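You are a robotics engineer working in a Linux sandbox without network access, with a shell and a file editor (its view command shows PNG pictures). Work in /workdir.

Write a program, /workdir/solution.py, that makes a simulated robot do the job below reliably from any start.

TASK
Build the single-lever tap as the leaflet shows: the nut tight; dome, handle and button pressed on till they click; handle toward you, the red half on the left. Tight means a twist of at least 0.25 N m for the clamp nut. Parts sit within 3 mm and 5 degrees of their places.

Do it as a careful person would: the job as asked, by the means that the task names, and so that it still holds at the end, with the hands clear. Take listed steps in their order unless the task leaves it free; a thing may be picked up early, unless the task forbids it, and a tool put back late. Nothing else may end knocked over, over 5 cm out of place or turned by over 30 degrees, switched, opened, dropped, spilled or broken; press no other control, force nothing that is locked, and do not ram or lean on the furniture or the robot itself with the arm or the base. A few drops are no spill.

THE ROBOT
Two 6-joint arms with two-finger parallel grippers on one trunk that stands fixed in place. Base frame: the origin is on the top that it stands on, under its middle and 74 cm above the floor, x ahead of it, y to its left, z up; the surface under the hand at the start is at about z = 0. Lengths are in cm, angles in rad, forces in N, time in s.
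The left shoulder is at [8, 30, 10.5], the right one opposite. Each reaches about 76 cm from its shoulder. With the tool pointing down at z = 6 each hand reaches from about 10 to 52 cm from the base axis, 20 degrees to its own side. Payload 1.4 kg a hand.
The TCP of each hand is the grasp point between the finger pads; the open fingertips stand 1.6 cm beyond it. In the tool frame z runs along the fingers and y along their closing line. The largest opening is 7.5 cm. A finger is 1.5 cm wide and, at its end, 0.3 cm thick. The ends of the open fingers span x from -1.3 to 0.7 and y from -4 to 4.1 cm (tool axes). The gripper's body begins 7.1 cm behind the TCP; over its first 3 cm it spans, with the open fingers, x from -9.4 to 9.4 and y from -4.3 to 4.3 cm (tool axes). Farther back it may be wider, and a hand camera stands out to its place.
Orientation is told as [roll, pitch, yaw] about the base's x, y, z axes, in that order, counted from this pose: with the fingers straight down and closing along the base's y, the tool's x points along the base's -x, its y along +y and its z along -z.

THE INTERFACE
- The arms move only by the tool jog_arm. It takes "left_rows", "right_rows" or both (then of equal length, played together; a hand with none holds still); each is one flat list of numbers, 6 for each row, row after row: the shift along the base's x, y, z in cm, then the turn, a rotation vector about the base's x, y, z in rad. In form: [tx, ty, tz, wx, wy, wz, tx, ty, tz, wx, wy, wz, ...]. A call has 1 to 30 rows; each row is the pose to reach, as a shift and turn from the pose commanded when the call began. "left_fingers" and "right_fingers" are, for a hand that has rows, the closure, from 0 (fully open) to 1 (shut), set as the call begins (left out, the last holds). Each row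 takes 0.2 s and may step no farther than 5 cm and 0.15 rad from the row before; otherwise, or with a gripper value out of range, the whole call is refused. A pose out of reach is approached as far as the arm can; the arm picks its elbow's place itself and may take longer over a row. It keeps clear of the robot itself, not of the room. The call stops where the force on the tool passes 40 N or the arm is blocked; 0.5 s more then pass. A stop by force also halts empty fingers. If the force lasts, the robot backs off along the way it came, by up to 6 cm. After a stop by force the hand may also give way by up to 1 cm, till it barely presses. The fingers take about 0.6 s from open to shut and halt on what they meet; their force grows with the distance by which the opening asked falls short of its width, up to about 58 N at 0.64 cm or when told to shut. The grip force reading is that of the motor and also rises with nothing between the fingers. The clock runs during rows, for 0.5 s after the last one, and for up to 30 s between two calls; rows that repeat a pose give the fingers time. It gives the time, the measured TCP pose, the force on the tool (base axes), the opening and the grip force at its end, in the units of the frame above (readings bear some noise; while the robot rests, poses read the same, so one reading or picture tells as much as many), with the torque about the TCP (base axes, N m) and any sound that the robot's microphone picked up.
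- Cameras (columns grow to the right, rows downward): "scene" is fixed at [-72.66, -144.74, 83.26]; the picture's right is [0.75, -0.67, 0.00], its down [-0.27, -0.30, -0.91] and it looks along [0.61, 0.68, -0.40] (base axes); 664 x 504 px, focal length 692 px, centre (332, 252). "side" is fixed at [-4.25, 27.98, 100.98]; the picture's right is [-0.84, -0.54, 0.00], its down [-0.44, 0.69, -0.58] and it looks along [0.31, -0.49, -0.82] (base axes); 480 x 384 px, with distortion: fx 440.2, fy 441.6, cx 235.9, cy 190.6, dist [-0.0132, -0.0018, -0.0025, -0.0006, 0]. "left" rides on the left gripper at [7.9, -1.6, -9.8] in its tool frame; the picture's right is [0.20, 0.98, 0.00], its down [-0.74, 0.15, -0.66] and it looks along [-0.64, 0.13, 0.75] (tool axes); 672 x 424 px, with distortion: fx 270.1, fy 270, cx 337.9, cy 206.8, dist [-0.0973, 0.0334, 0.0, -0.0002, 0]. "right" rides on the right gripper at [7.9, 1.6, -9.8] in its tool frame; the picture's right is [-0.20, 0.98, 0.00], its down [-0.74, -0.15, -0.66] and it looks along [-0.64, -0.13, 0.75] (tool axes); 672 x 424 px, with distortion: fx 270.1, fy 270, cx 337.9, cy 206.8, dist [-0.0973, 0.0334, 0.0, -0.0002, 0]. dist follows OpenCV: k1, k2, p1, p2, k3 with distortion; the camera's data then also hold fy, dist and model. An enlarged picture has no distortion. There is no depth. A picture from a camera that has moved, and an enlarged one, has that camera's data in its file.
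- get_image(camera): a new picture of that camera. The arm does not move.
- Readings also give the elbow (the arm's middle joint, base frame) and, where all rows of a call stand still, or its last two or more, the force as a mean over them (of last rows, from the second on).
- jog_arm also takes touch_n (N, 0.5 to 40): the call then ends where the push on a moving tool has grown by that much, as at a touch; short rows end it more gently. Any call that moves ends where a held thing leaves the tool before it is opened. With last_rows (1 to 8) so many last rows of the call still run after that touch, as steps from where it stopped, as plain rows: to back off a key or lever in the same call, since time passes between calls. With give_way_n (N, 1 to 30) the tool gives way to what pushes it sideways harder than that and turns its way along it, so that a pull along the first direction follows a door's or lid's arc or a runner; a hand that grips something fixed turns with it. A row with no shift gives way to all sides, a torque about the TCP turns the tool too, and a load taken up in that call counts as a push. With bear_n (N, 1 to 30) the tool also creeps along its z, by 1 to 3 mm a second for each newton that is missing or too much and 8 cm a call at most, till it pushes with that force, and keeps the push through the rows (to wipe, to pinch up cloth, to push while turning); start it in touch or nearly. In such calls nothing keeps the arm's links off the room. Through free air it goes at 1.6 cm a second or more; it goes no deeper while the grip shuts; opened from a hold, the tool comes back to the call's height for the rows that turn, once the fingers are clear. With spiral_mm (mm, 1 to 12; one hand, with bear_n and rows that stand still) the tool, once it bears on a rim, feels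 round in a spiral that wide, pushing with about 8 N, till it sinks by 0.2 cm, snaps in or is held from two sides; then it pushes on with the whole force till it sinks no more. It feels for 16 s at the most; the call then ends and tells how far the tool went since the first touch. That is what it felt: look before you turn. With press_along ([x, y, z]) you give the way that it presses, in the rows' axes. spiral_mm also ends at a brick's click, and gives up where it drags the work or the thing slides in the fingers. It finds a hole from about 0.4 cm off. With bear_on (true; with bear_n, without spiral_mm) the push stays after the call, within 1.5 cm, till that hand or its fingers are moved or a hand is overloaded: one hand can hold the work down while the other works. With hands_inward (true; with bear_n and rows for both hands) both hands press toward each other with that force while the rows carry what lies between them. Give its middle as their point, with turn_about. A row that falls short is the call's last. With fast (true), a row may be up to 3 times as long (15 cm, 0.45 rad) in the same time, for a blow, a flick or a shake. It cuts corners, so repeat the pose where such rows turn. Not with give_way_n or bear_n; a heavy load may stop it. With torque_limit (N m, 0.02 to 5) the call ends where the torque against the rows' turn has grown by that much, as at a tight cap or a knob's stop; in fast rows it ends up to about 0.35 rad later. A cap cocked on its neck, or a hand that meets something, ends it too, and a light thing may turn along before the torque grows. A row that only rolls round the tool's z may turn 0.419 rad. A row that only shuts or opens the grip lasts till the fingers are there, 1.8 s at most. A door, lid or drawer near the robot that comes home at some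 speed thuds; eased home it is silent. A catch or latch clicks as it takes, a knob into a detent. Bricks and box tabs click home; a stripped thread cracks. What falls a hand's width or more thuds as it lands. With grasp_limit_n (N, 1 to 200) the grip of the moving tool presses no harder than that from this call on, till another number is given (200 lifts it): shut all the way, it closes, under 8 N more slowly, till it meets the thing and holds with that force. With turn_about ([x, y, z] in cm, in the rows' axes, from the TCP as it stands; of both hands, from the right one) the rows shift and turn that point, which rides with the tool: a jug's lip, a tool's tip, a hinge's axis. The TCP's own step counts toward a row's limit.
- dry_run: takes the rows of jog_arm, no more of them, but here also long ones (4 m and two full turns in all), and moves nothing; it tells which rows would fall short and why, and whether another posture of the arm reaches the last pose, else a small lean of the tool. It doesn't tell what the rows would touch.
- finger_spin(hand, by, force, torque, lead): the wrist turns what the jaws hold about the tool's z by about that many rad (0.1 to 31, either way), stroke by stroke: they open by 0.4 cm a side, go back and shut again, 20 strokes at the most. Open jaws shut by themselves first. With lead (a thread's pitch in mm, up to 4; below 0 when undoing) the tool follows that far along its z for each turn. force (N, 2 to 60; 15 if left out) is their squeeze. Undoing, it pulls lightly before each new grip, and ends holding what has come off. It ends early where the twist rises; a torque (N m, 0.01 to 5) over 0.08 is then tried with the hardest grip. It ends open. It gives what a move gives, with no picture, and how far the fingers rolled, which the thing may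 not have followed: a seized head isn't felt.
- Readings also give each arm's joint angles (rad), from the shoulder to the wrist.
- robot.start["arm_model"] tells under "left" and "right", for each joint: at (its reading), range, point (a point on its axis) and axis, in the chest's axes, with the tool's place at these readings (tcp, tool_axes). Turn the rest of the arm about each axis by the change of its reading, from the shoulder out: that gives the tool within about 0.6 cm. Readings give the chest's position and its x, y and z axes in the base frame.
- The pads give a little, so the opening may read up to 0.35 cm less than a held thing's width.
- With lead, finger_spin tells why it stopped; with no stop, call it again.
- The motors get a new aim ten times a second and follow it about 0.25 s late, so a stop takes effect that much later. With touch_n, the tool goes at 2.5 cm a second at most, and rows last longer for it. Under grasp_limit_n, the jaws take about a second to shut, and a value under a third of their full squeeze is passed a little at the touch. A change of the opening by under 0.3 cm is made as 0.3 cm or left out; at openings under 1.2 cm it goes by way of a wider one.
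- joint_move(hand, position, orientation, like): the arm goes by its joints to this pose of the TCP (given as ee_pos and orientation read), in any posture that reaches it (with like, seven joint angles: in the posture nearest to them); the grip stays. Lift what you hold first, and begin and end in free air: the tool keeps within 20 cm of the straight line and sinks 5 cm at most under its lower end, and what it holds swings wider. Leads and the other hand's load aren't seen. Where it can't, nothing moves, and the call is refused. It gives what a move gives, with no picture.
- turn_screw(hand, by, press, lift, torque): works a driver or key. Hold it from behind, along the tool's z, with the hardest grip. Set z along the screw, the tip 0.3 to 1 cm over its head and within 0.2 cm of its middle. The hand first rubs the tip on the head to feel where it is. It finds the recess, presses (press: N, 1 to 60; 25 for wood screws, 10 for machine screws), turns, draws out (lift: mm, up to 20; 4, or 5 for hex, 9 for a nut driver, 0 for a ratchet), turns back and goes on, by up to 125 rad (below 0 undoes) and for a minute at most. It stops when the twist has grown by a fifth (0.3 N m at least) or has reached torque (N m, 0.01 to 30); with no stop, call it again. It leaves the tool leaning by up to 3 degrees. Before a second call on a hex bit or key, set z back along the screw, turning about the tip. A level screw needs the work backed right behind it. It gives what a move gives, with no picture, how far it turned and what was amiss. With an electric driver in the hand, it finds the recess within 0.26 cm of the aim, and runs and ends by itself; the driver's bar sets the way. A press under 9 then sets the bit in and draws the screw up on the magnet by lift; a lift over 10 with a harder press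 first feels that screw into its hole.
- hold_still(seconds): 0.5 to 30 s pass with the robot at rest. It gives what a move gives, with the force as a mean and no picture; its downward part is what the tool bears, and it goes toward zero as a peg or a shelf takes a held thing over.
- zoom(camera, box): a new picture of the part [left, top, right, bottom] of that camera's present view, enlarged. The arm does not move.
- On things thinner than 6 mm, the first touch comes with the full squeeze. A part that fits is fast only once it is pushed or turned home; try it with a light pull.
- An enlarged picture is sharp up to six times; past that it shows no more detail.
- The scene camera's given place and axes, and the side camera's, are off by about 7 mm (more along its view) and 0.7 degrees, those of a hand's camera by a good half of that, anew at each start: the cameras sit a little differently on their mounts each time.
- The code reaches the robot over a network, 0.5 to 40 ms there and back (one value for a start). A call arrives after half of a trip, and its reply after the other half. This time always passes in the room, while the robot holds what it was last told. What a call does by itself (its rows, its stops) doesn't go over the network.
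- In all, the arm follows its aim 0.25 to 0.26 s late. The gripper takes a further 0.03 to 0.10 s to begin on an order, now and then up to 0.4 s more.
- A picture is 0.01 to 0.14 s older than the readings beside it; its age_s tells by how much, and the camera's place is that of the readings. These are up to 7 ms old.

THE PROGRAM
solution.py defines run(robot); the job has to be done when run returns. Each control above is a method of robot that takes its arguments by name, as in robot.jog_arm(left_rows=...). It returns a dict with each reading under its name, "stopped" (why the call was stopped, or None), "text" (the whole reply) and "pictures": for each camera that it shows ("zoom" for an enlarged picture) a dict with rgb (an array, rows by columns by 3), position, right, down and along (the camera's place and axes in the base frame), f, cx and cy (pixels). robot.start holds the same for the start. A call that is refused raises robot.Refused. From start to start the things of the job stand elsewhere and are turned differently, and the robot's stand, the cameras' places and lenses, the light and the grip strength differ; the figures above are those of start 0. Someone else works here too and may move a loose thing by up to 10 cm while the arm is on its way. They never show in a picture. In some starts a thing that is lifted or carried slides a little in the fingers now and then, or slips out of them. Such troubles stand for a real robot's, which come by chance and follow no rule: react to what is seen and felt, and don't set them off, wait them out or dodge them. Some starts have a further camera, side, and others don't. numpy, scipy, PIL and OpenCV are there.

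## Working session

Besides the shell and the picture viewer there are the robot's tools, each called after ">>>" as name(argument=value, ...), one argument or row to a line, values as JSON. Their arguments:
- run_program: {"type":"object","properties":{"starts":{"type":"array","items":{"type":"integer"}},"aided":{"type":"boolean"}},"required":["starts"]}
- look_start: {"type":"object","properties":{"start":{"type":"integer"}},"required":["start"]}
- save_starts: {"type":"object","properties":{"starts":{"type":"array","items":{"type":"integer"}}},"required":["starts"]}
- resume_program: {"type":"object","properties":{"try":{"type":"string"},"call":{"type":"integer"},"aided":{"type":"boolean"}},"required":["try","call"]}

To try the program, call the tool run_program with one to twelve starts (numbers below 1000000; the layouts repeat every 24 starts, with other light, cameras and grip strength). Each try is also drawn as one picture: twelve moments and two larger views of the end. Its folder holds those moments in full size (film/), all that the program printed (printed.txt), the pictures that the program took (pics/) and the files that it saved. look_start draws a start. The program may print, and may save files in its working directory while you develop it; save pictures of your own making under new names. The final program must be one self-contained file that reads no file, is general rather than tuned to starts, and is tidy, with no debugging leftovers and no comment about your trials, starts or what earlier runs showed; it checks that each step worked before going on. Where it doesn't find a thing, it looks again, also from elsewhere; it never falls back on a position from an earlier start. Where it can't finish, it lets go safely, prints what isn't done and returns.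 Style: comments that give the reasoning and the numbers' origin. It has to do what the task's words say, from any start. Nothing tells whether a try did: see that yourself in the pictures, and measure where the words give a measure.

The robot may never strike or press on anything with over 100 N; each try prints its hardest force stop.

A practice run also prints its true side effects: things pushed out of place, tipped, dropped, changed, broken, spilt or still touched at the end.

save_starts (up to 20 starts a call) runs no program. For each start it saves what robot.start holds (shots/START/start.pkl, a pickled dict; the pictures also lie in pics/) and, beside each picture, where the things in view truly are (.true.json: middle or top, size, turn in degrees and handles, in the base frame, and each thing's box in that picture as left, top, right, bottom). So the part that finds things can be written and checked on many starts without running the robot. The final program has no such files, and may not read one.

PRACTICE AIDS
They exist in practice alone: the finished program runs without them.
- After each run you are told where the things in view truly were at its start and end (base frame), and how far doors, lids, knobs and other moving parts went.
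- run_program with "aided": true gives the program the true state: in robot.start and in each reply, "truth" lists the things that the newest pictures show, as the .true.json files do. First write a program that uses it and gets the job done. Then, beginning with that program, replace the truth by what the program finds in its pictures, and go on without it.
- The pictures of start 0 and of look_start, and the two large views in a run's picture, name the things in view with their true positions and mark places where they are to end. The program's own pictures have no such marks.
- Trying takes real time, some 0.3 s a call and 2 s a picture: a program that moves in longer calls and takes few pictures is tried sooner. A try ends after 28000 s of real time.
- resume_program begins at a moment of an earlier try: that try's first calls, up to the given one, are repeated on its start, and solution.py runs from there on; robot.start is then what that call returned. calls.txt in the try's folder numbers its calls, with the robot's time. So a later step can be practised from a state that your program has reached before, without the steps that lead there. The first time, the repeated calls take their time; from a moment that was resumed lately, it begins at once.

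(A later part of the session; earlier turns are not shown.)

```bash
cd /workdir && ls exp; cat runs/014*/out.txt | cut -c1-200 | sed -n 151,200p; cat runs/013*/out.txt | grep -v " fit " | cut -c1-200 | awk 'NR<25 || NR%6==0' | head -60; tail -25 runs/013*/out.txt | cut -c1-200
```

```text
base0.py
dev.py
e1.py
e2.py
e3.py
e4.py
p1.py
p2.py
p3.py
s1.py
s2.py
[434 735s] before z 15.53 [ 0.06 -0.03  0.    0.17 -0.07  0.04] W [-0. -0. -0.  0. -0.  0.] F [-0.3, -0.1, -0.6] [0.02, -0.01, -0.01] op 1.85
[435 738s] engaged? z 14.67 [ 0.05  0.03  0.    0.27 -0.78 -0.1 ] W [-1.27  1.04 -2.83 -0.18 -0.21  0.01] F [1.0, -0.4, 2.2] [-0.02, 0.01, -0.03] op 1.85
[436 738s]    fit button score 0.97 n 202 surprise 0 [-0.    0.    0.    0.03  0.05 -0.01] o65
[436 738s]    fit tap score 0.46 n 323 surprise 1 [-0.06 -0.02  0.01 -0.09  0.1  -0.04] o66
[436 738s]    TRUE red and blue button [36.4, 19.5, 15.3] yaw -135.0 tilt 1 [14.8, 15.8]
[437 740s] down z 14.69 [-0.04 -0.04  0.   -0.24  0.69  0.27] W [-2.9   0.32 -7.36 -0.46 -1.26  0.15] F [-0.5, 0.2, 4.1] [-0.03, -0.04, 0.01] op 1.85
[438 740s]    fit button score 0.96 n 199 surprise 0 [-0.01  0.    0.   -0.03 -0.01 -0.01] o67
[438 740s]    fit tap score 0.41 n 316 surprise 1 [-0.   -0.01  0.04 -0.08  0.03  0.03] o68
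[438 740s] seen z 14.69 [-0.03 -0.04  0.   -0.22  0.72  0.26] W [-2.9   0.32 -7.36 -0.46 -1.26  0.15] F [-0.5, 0.2, 4.1] [-0.03, -0.04, 0.01] op 1.85
[438 740s]    TRUE red and blue button [36.5, 19.5, 15.3] yaw -135.0 tilt 1 [14.8, 15.8]
[439 742s] push 5 z 14.67 [ 0.02 -0.    0.   -0.09 -0.14  0.02] W [ 0.52  0.46 -4.54 -0.06  0.17 -0.06] F [-0.2, -0.2, 4.5] [0.04, -0.05, -0.01] op 1.85
[440 744s]   TEXT jog_arm heard: snap
[440 744s] push 8 z 14.52 [ 0.12 -0.02  0.   -0.03 -0.47 -0.09] W [ 0.03  0.12 -7.21 -0.01  0.08  0.  ] F [-1.5, 0.4, 6.8] [-0.05, -0.06, -0.01] op 1.85
[441 744s]    fit button score 0.96 n 202 surprise 0 [-0.    0.    0.    0.    0.01  0.  ] o69
[441 744s]    fit tap score 0.38 n 308 surprise 2 [-0.07  0.06 -0.04 -0.04  0.05 -0.  ] o70
[441 744s]    TRUE red and blue button [36.4, 19.5, 15.2] yaw -135.0 tilt 0 [14.7, 15.7]
[442 746s] eased z 14.65 [ 0.    0.01  0.   -0.13 -0.17  0.03] W [-0.76  1.13 -1.21 -0.31 -0.28 -0.02] F [-0.1, -0.2, -1.2] [0.0, 0.02, -0.03] op 1.85
[444 747s]    fit button score 0.93 n 196 surprise 0 [-0.    0.    0.    0.01  0.01 -0.03] o71
[444 747s]    fit tap score 0.43 n 270 surprise 1 [-0.   -0.04  0.08 -0.09  0.03  0.01] o72
[444 747s] end z 14.66 [ 0.01  0.01  0.   -0.12 -0.19  0.  ] W [-0.4   1.   -0.62 -0.24 -0.15 -0.04] F [0.6, 0.7, -0.2] [-0.01, 0.02, -0.03] op 1.85
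[444 747s]    TRUE red and blue button [36.4, 19.5, 15.2] yaw -135.0 tilt 0 [14.7, 15.7]
[446 750s]    TRUE red and blue button [36.4, 19.5, 15.2] yaw -135.0 tilt 0 [14.7, 15.7]
[448 752s]    fit tap score 0.70 n 1114 surprise 2 [ 0.   -0.08  0.05 -0.15  0.1   0.07] o73
[448 752s] portrait 73
[450 756s]    fit tap score 0.76 n 1045 surprise 2 [ 0.01 -0.05 -0.03 -0.01  0.19 -0.12] o74
[450 756s] portrait 74
[452 762s]    fit tap score 0.84 n 1045 surprise 5 [ 0.04 -0.04  0.09 -0.23  0.13  0.13] o75
[452 762s] portrait 75
[454 768s]    fit tap score 0.77 n 943 surprise 10 [-0.14  0.15 -0.23  0.13  0.4   0.17] o76
[454 768s] portrait 76
[248 444s] turn 0.8 [-0.1  -0.12  0.08 -0.56 -0.44  0.84] Wz -0.82 [0.14, 0.31, 0.06]
[249 446s] turn 0.6 [-0.04 -0.22  0.03 -0.37 -0.28  1.21] Wz -0.56 [-0.31, -0.4, 0.08]
[250 447s] turn 0.4 [-0.1  -0.17  0.01 -0.51 -0.14  0.74] Wz -0.32 [-0.37, -0.2, 0.07]
[251 448s] turn 0.2 [-0.16 -0.12  0.   -0.36 -0.21  0.77] Wz -0.35 [-0.51, -0.15, 0.06]
[252 449s] turn 0.0 [-0.15 -0.12 -0.01 -0.42  0.01  0.77] Wz -0.23 [-0.22, -0.06, 0.08]
[253 450s] turn -0.2 [-0.17 -0.09 -0.02 -0.32  0.22  0.13] Wz -0.06 [0.01, 0.22, 0.07]
[254 451s] turn -0.4 [-0.18 -0.08 -0.03 -0.16  0.5   0.28] Wz -0.08 [0.21, 0.02, 0.05]
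[255 452s] turn -0.6 [-0.19 -0.03 -0.02  0.02  0.61  0.33] Wz -0.12 [-0.01, 0.43, 0.09]
[256 454s] turn -0.8 [-0.18  0.03 -0.04  0.13  0.66  0.51] Wz -0.25 [0.04, 0.47, 0.01]
[257 455s] turn -1.0 [-0.19  0.05 -0.08  0.31  0.66  0.14] Wz -0.15 [-0.16, -0.2, 0.07]
[258 456s] turn -1.2 [-0.16  0.09 -0.06  0.41  0.3  -0.02] Wz 0.02 [-0.17, -0.34, 0.04]
[259 457s] turn -1.4 [-0.13  0.12 -0.08  0.68  0.32 -0.29] Wz 0.16 [-0.13, -0.38, 0.08]
[260 458s] turn -1.6 [-0.1   0.17 -0.05  0.76  0.18  0.41] Wz -0.03 [0.14, 0.47, 0.02]
[261 458s]    TRUE clamp nut [36.4, 19.4, 10.6] yaw -75.0 tilt 0 [9.3, 11.9]
[265 469s] op 4.62
[266 470s] turn 1.4 [ 0.05 -0.13  0.23 -0.24 -1.09  0.06] Wz -1.07 [0.25, 0.5, 0.06]
[267 471s] turn 1.2 [ 0.03 -0.18  0.21 -0.3  -1.02 -0.09] Wz -0.92 [0.06, 0.16, 0.09]
[268 472s] turn 1.0 [ 0.02 -0.24  0.2  -0.55 -0.97  0.74] Wz -1.09 [-0.22, 0.0, 0.03]
[269 474s] turn 0.8 [-0.02 -0.25  0.19 -0.9  -0.7   0.12] Wz -0.60 [-0.18, -0.01, 0.07]
[270 475s] turn 0.6 [-0.07 -0.26  0.2  -0.95 -0.51  0.32] Wz -0.51 [-0.2, -0.19, 0.07]
[271 476s] turn 0.4 [-0.11 -0.23  0.17 -0.81 -0.34  0.29] Wz -0.37 [-0.09, -0.12, 0.13]
[272 477s] turn 0.2 [-0.14 -0.18  0.17 -0.85 -0.26  0.73] Wz -0.41 [-0.22, -0.1, 0.02]
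[273 478s] turn 0.0 [-0.17 -0.16  0.18 -0.81 -0.05  0.22] Wz -0.20 [-0.11, -0.13, 0.06]
[274 479s] turn -0.2 [-0.2  -0.16  0.15 -0.75  0.01  0.2 ] Wz -0.15 [0.1, -0.14, 0.01]
[280 486s] turn -1.4 [-0.16  0.13  0.08  0.38  0.54 -0.39] Wz 0.08 [-0.25, -0.91, 0.12]
[289 502s] turn 1.0 [-0.05 -0.21  0.21 -0.79 -0.89  0.58] Wz -1.07 [-0.44, -0.61, 0.07]
[295 509s] turn -0.2 [-0.28 -0.12  0.16 -0.86  0.53  0.05] Wz -0.13 [0.15, -0.25, 0.09]
[300 513s]    TRUE clamp nut [36.4, 19.4, 10.5] yaw -32.0 tilt 0 [9.2, 11.8]
[306 518s] turn -0.98 [-0.41  0.11  0.1   1.16  0.69  5.96] Wz -1.36 [0.25, 0.26, 1.0]
[312 522s]    TRUE clamp nut [36.4, 19.4, 10.5] yaw -40.0 tilt 0 [9.2, 11.8]
[294 507s] turn 0.0 [-0.22 -0.2   0.22 -0.96  0.33  0.24] Wz -0.16 [0.14, -0.18, 0.09]
[295 509s] turn -0.2 [-0.28 -0.12  0.16 -0.86  0.53  0.05] Wz -0.13 [0.15, -0.25, 0.09]
[296 510s] turn -0.4 [-0.29 -0.12  0.14 -0.58  0.7  -0.04] Wz -0.07 [0.36, -0.35, 0.08]
[297 511s] turn -0.6 [-0.32 -0.04  0.17 -0.33  0.9   1.25] Wz -0.40 [0.41, -0.38, 0.23]
[298 512s] turn -0.8 [-0.36  0.03  0.13  0.51  0.94  3.56] Wz -0.85 [0.32, -0.36, 0.64]
[298 512s] CHECKPOINT tight call 298
[299 513s] turn -0.83 [-0.37  0.05  0.12  0.6   0.67  4.1 ] Wz -0.91 [0.19, 0.12, 0.65]
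[300 513s]    TRUE clamp nut [36.4, 19.4, 10.5] yaw -32.0 tilt 0 [9.2, 11.8]
[301 514s] turn -0.86 [-0.37  0.06  0.11  0.66  0.77  4.4 ] Wz -1.03 [0.18, 0.14, 0.73]
[302 515s] turn -0.89 [-0.38  0.07  0.11  0.92  0.77  4.45] Wz -0.98 [0.32, 0.04, 0.82]
[303 516s] turn -0.92 [-0.4   0.08  0.09  1.01  0.78  4.95] Wz -1.11 [0.49, -0.53, 0.93]
[304 516s]    TRUE clamp nut [36.4, 19.4, 10.5] yaw -36.0 tilt 0 [9.2, 11.8]
[305 517s] turn -0.95 [-0.39  0.1   0.09  1.13  0.49  5.3 ] Wz -1.10 [0.39, -0.05, 0.9]
[306 518s] turn -0.98 [-0.41  0.11  0.1   1.16  0.69  5.96] Wz -1.36 [0.25, 0.26, 1.0]
[307 519s] turn -1.01 [-0.42  0.14  0.09  1.27  0.4   5.68] Wz -1.17 [0.35, -0.07, 1.02]
[308 519s]    TRUE clamp nut [36.4, 19.4, 10.5] yaw -38.0 tilt 0 [9.2, 11.8]
[309 520s] turn -1.04 [-0.45  0.16  0.09  1.38  0.64  6.16] Wz -1.38 [0.36, 0.1, 1.1]
[310 521s] turn -1.07 [-0.51  0.21  0.1   1.56  0.95  5.49] Wz -1.29 [0.29, 0.03, 1.0]
[311 522s] turn -1.1 [-0.56  0.28  0.09  2.02  0.81  4.78] Wz -0.87 [0.16, 0.01, 0.84]
[312 522s]    TRUE clamp nut [36.4, 19.4, 10.5] yaw -40.0 tilt 0 [9.2, 11.8]
[313 523s] turn -1.13 [-0.62  0.35  0.1   2.06  1.03  4.04] Wz -0.76 [0.02, 0.04, 0.74]
[314 524s] turn -1.16 [-0.64  0.39  0.09  2.44  1.31  4.74] Wz -1.01 [0.05, 0.16, 0.79]
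[315 525s] turn -1.19 [-0.67  0.44  0.09  2.63  1.22  4.93] Wz -0.99 [-0.04, 0.41, 0.73]
[316 525s]    TRUE clamp nut [36.4, 19.4, 10.5] yaw -40.0 tilt 0 [9.2, 11.8]
[317 526s] turn -1.22 [-0.71  0.47  0.07  2.78  1.15  5.3 ] Wz -1.06 [0.0, 0.51, 0.83]
```

```bash
cd /workdir && cat runs/011*/out.txt | grep -v " fit " | cut -c1-190 | head -120
```

```text
[4 6s] tap [35.93 19.4   2.44]
[6 9s] tap [35.87 19.46  2.42]
[8 13s] tap [35.86 19.36  2.41]
[10 17s] portrait 4
[12 20s] portrait 5
[14 26s] portrait 6
[16 29s] portrait 7
[16 29s] CHECKPOINT step0 call 16
[17 31s] plan base ring left 1.19 lean 0.36 (array([0.41, 0.54, 1.56, 0.72, 1.74, 0.46]), np.float64(0.8131141341740102))
[21 41s] at grasp [ 0.02  0.01  0.03 -0.1  -0.1  -0.13]
[22 42s] opening 5.66 59.0 [ 0.02 -0.    0.04  0.01 -0.08 -0.09]
[24 44s]    TRUE base ring [46.4, 13.3, 4.8] yaw -161.0 tilt 1 [4.1, 5.4]
[24 44s] opening 5.66
[26 47s] align 10.700000000000001 [-0.05  0.05  1.16 -0.04 -0.27  0.05]
[28 50s] align 10.700000000000001 [-0.16  0.1  -0.18  0.01  0.46 -0.14]
[30 52s] align 10.700000000000001 [-0.12  0.13 -0.14  0.29  0.31  0.07]
[32 55s] align 10.700000000000001 [-0.19  0.06 -0.2   0.14  0.66 -0.04]
[33 58s] before z 10.53 [ 0.19  0.08  0.    0.24 -0.37 -0.15] W [ 1.4  -0.89  1.57  0.21  0.4   0.05] F [-0.7, 0.3, -0.5] [-0.01, -0.02, -0.02] op 5.66
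[34 61s] engaged? z 9.36 [ 0.08  0.06  0.    0.69 -0.83  0.06] W [-0.5  -0.57  1.14  0.26  0.26  0.04] F [0.6, -0.1, -1.0] [0.01, -0.02, 0.0] op 5.66
[36 63s] on z 8.97 [ 0.06 -0.01  0.    0.1  -0.04  0.11] W [ 0.72 -0.58  1.1   0.15  0.24  0.01] F [-0.5, -0.1, -0.4] [-0.03, -0.03, 0.02] op 5.66
[37 67s] down z 2.93 [0.06 0.03 0.   0.29 0.1  0.05] W [ 0.41 -1.29 -0.19  0.28  0.08  0.06] F [-0.7, 0.1, 0.0] [-0.01, 0.04, 0.0] op 5.66
[39 68s] end z 2.94 [ 0.05 -0.03  0.   -0.    0.43  0.12] W [ 0.74 -1.38  0.21  0.31  0.19  0.06] F [0.0, 0.2, -0.9] [0.02, 0.02, -0.02] op 5.66
[39 68s]    TRUE base ring [36.4, 19.5, 3.5] yaw -180.0 tilt 0 [2.9, 4.0]
[41 72s]    TRUE base ring [36.4, 19.5, 2.4] yaw -180.0 tilt 0 [1.8, 2.9]
[41 72s] CHECKPOINT step1 call 41
[41 72s] plan glide ring left 1.41 lean 0.36 (array([-0.59,  0.44,  1.67,  0.68,  1.57, -0.01]), np.float64(0.8607453242137524))
[45 82s] at grasp [-0.04  0.03  0.06 -0.2   0.16  0.09]
[46 83s] opening 5.37 58.4 [0.03 0.04 0.08 0.12 0.12 0.  ]
[48 85s]    TRUE glide ring [40.8, 53.4, 6.2] yaw -12.0 tilt 0 [6.0, 6.5]
[48 85s]    TRUE glide ring [39.2, 44.4, 1.8] yaw -11.0 tilt 0 [1.6, 2.0]
[48 85s] opening 5.37
[50 89s] align 10.700000000000001 [-0.    0.18  1.23 -0.13 -0.48 -0.13]
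[52 92s] align 10.700000000000001 [-0.07 -0.06 -0.05 -0.08  0.44  0.07]
[54 95s] align 10.700000000000001 [-0.09  0.03 -0.08 -0.01  0.35 -0.09]
[56 98s] align 10.700000000000001 [ 0.01  0.05  0.02  0.17 -0.    0.25]
[56 98s] before z 10.72 [ 0.03 -0.04  0.   -0.12 -0.12  0.25] W [-0.93 -0.18 -0.71 -0.03 -0.26 -0.01] F [1.5, -0.4, 0.0] [0.03, -0.03, 0.05] op 5.37
[57 101s] engaged? z 9.51 [ 0.08  0.13  0.    0.67 -0.81 -0.04] W [-0.78  0.37 -0.22  0.05  0.05  0.01] F [1.3, 0.6, -0.2] [-0.01, -0.03, 0.02] op 5.37
[59 103s] on z 9.33 [ 0.08 -0.02  0.   -0.45  0.66 -0.17] W [ 0.67 -1.53  0.03  0.32  0.16  0.08] F [3.1, -0.9, 0.6] [0.04, 0.01, 0.02] op 5.37
[60 107s] down z 3.32 [0.02 0.03 0.   0.02 0.17 0.01] W [-0.27  0.37 -3.37 -0.17 -0.35 -0.01] F [0.4, -1.1, 2.5] [0.06, 0.06, -0.03] op 5.37
[61 109s] push4 z 3.23 [ 0.06  0.04  0.   -0.15 -0.02 -0.17] W [ 0.51  0.3  -6.54 -0.14 -0.09 -0.  ] F [1.0, -1.7, 6.3] [0.2, 0.01, 0.04] op 5.37
[63 110s] end z 3.26 [ 0.01 -0.05  0.    0.37 -0.82  0.03] W [ 0.36 -0.16 -0.75 -0.01  0.02  0.01] F [-1.9, -0.1, -0.3] [0.02, -0.06, 0.03] op 5.37
[63 110s]    TRUE glide ring [36.5, 19.5, 3.4] yaw -60.0 tilt 1 [3.2, 3.7]
[63 110s]    TRUE glide ring [39.2, 44.4, 1.8] yaw -11.0 tilt 0 [1.6, 2.0]
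[65 114s]    TRUE glide ring [36.4, 19.5, 3.1] yaw -60.0 tilt 0 [2.9, 3.3]
[65 114s]    TRUE glide ring [39.2, 44.4, 1.8] yaw -11.0 tilt 0 [1.6, 2.0]
[65 114s] CHECKPOINT step2 call 65
[65 114s] plan spout left 1.5 lean 0.48 (array([ 0.01,  0.69,  1.19,  1.11,  1.1 , -1.22]), np.float64(0.42360413031890043))
[71 129s] at grasp [-0.02  0.04 -0.04  0.04  0.16  0.2 ]
[72 130s] opening 5.48 59.1 [-0.05  0.03 -0.04  0.04  0.16  0.09]
[74 132s]    TRUE tap spout [55.3, 32.0, 10.1] yaw 152.0 tilt 2 [5.2, 15.0]
[74 132s] opening 5.48
[76 136s] align 10.700000000000001 [-0.47 -0.12  0.45 -0.41 -2.46 -1.05]
[78 139s] align 10.700000000000001 [-0.14 -0.1  -0.42  0.27 -1.29  0.59]
[80 142s] align 10.700000000000001 [-0.04 -0.09 -0.43 -0.19 -0.14  0.29]
[82 145s] align 10.700000000000001 [-0.04 -0.08 -0.42 -0.23  0.34  0.16]
[83 148s] before z 10.20 [ 0.02  0.05  0.    0.44 -0.38  0.24] W [ 0.63 -0.59  3.69  0.23  0.42  0.02] F [-0.2, 0.7, -2.4] [-0.1, -0.15, 0.04] op 5.48
[84 151s] engaged? z 8.94 [ 0.07  0.08  0.    0.91 -0.96  0.25] W [ 1.87 -2.01  5.6   0.65  1.21  0.13] F [0.0, 0.0, -4.0] [-0.14, -0.18, -0.04] op 5.48
[86 152s] on z 8.18 [ 0.03  0.07  0.    0.41 -0.19  0.09] W [ 1.4  -0.92  3.81  0.31  0.62  0.04] F [1.1, -0.5, -2.1] [-0.12, -0.12, 0.03] op 5.48
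[87 156s] down z 3.34 [0.05 0.07 0.   0.12 0.25 0.23] W [ 3.18 -1.4   1.04  0.36  0.83  0.04] F [1.0, -0.1, 0.3] [0.01, -0.04, 0.02] op 5.48
[88 158s] push4 z 3.29 [ 0.07  0.17  0.    0.16  0.02 -0.11] W [ 2.55 -0.36 -3.29  0.14  0.64  0.02] F [0.6, -0.1, 5.0] [0.07, -0.11, 0.0] op 5.48
[90 159s] end z 3.33 [ 0.03  0.08  0.   -0.14  0.73 -0.29] W [ 2.01 -1.07  0.2   0.23  0.49  0.03] F [1.6, -1.0, 2.0] [-0.02, -0.01, 0.07] op 5.48
[90 159s]    TRUE tap spout [31.2, 24.9, 7.8] yaw -136.0 tilt 0 [3.2, 12.4]
[92 162s]    TRUE tap spout [31.1, 25.0, 7.7] yaw -136.0 tilt 2 [2.9, 12.5]
[94 165s] portrait 50
[96 168s] portrait 51
[98 174s] portrait 52
[100 179s] portrait 53
[100 179s] CHECKPOINT step3 call 100
[100 179s] plan glide ring left 1.39 lean 0.36 (array([-0.42,  0.22,  1.96,  0.6 ,  1.53, -0.1 ]), np.float64(0.9359827719639415))
[106 194s] at grasp [-0.03 -0.13 -0.02  0.26  0.14 -0.34]
[107 196s] opening 5.22 58.4 [-0.   -0.1  -0.01  0.14  0.03 -0.29]
[109 197s]    TRUE glide ring [36.5, 19.4, 3.1] yaw -61.0 tilt 0 [2.9, 3.3]
[109 197s]    TRUE glide ring [39.2, 44.4, 6.5] yaw -11.0 tilt 1 [6.2, 6.7]
[109 197s] opening 5.22
[111 201s] align 10.700000000000001 [ 0.18  0.06  1.27 -0.3  -0.42  0.17]
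[113 204s] align 10.700000000000001 [ 0.01  0.01 -0.06 -0.41  0.21  0.22]
[113 204s] before z 10.64 [-0.   -0.02  0.    0.44  0.14  0.22] W [ 0.08 -1.    0.5   0.26  0.06  0.05] F [-1.2, 0.3, 0.1] [-0.01, 0.03, 0.01] op 5.22
[114 207s] engaged? z 9.49 [ 0.02  0.07  0.    0.6  -0.68 -0.16] W [-1.8   0.22 -0.25  0.06 -0.14  0.05] F [1.7, -0.4, -0.5] [-0.01, -0.01, 0.0] op 5.22
[116 209s] on z 9.31 [-0.04 -0.09  0.    0.12  0.31 -0.25] W [-0.74 -1.84 -0.85  0.36 -0.21  0.12] F [1.4, -1.7, 0.9] [0.03, 0.04, -0.01] op 5.22
[117 211s] down z 8.50 [-0.07 -0.12  0.   -0.16  0.57  0.05] W [-1.17 -0.7  -2.75  0.05 -0.44  0.05] F [-0.2, -0.5, 2.9] [0.08, -0.01, 0.01] op 5.22
[118 213s] push4 z 8.44 [-0.04 -0.05  0.   -0.03  0.61 -0.08] W [ 0.91 -1.57 -5.41  0.3   0.15  0.08] F [-0.1, -0.2, 5.4] [0.08, -0.01, -0.03] op 5.22
[120 214s] end z 8.55 [-0.05 -0.07  0.    0.02  0.59 -0.02] W [ 2.34 -2.47  1.44  0.56  0.74  0.12] F [-2.9, 0.5, -0.1] [0.0, -0.02, 0.01] op 5.22
[120 214s]    TRUE glide ring [36.5, 19.4, 3.2] yaw -61.0 tilt 1 [2.9, 3.4]
[120 214s]    TRUE glide ring [36.5, 19.5, 8.7] yaw -45.0 tilt 1 [8.5, 9.0]
[122 217s]    TRUE glide ring [36.5, 19.4, 3.1] yaw -61.0 tilt 0 [2.9, 3.3]
[122 217s]    TRUE glide ring [36.5, 19.5, 8.4] yaw -45.0 tilt 2 [8.1, 8.6]
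[124 219s] portrait 64
[126 223s] portrait 65
[128 228s] portrait 66
[130 232s] portrait 67
[130 232s] CHECKPOINT step4 call 130
[130 232s] plan cartridge left 3.93 lean -0.15 (array([ 0.52, -0.42,  2.52,  1.06,  1.72, -1.48]), np.float64(0.47858442217017827))
[134 244s] at grasp [ 0.01  0.05 -0.02 -0.12  0.32  0.15]
[135 245s] opening 3.29 58.7 [ 0.02  0.05 -0.03 -0.09  0.43 -0.01]
[137 247s]    TRUE tap cartridge [22.3, 28.6, 7.9] yaw 20.0 tilt 0 [4.8, 10.9]
[137 247s] opening 3.29
[140 255s] align 10.700000000000001 [-0.16  0.23  1.07  0.67 -0.41  0.19]
[142 259s] align 10.700000000000001 [-0.02  0.06 -0.09  0.24  0.08 -0.09]
[142 259s] before z 10.61 [ 0.06 -0.02  0.   -0.11 -0.23 -0.09] W [ 1.03 -0.2   0.94  0.05  0.27 -0.11] F [-0.3, -0.4, -1.6] [-0.02, -0.01, -0.01] op 3.29
[143 262s] engaged? z 9.39 [ 0.25 -0.1   0.    0.14 -1.32  0.04] W [-0.19  0.38  0.07  0.09  0.1  -0.03] F [1.1, -1.1, -0.6] [-0.05, -0.02, -0.03] op 3.29
[145 264s] on z 8.96 [ 0.04 -0.06  0.    0.15  0.2   0.65] W [ 1.27 -0.28  1.17  0.09  0.35 -0.12] F [3.9, -0.5, -0.1] [0.03, -0.03, 0.03] op 3.29
[146 266s] down z 8.05 [ 0.1  -0.01  0.   -0.18 -0.21  0.23] W [ 1.01  0.33 -0.23 -0.11  0.2  -0.13] F [-1.5, 0.6, -0.4] [-0.06, -0.01, 0.02] op 3.29
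[147 268s] push4 z 7.78 [ 0.21  0.02  0.   -0.23 -0.54  0.08] W [ 3.28  0.46 -1.61  0.03  0.82 -0.28] F [0.1, -1.0, 1.6] [-0.05, -0.03, 0.0] op 3.29
[149 269s] end z 7.82 [ 0.1  -0.02  0.   -0.01  0.28  0.62] W [ 2.4   0.36  0.58 -0.05  0.56 -0.21] F [0.8, -0.3, 0.3] [0.03, 0.06, -0.01] op 3.29
[149 269s]    TRUE tap cartridge [36.3, 19.7, 11.0] yaw -135.0 tilt 0 [8.0, 14.0]
[151 272s]    TRUE tap cartridge [36.3, 19.6, 11.0] yaw -135.0 tilt 0 [8.0, 14.0]
[153 277s] portrait 78
[155 280s] portrait 79
[157 286s] portrait 80
[159 289s] portrait 81
[159 289s] CHECKPOINT step5 call 159
[159 289s] plan nut left 1.08 lean 0.36 (array([ 1.12,  0.31,  1.87,  0.6 ,  1.55, -0.05]), np.float64(0.9372924855154459))
[164 302s] at grasp [ 0.04  0.05  0.05  0.1  -0.17  0.11]
[165 304s] opening 4.62 59.1 [ 0.09 -0.04  0.09 -0.22 -0.1   0.08]
[167 306s]    TRUE clamp nut [22.5, -4.3, 5.6] yaw -67.0 tilt 1 [4.2, 6.9]
[167 306s] opening 4.62
[169 309s] align 14.6 [-0.   -0.28  0.9   0.32  0.15 -0.28]
[171 312s] align 14.6 [-0.04  0.03 -0.21  0.15  0.24 -0.02]
[173 315s] align 14.6 [-0.07 -0.02 -0.17  0.25  0.23 -0.03]
[173 315s] CHECKPOINT nut call 173
```

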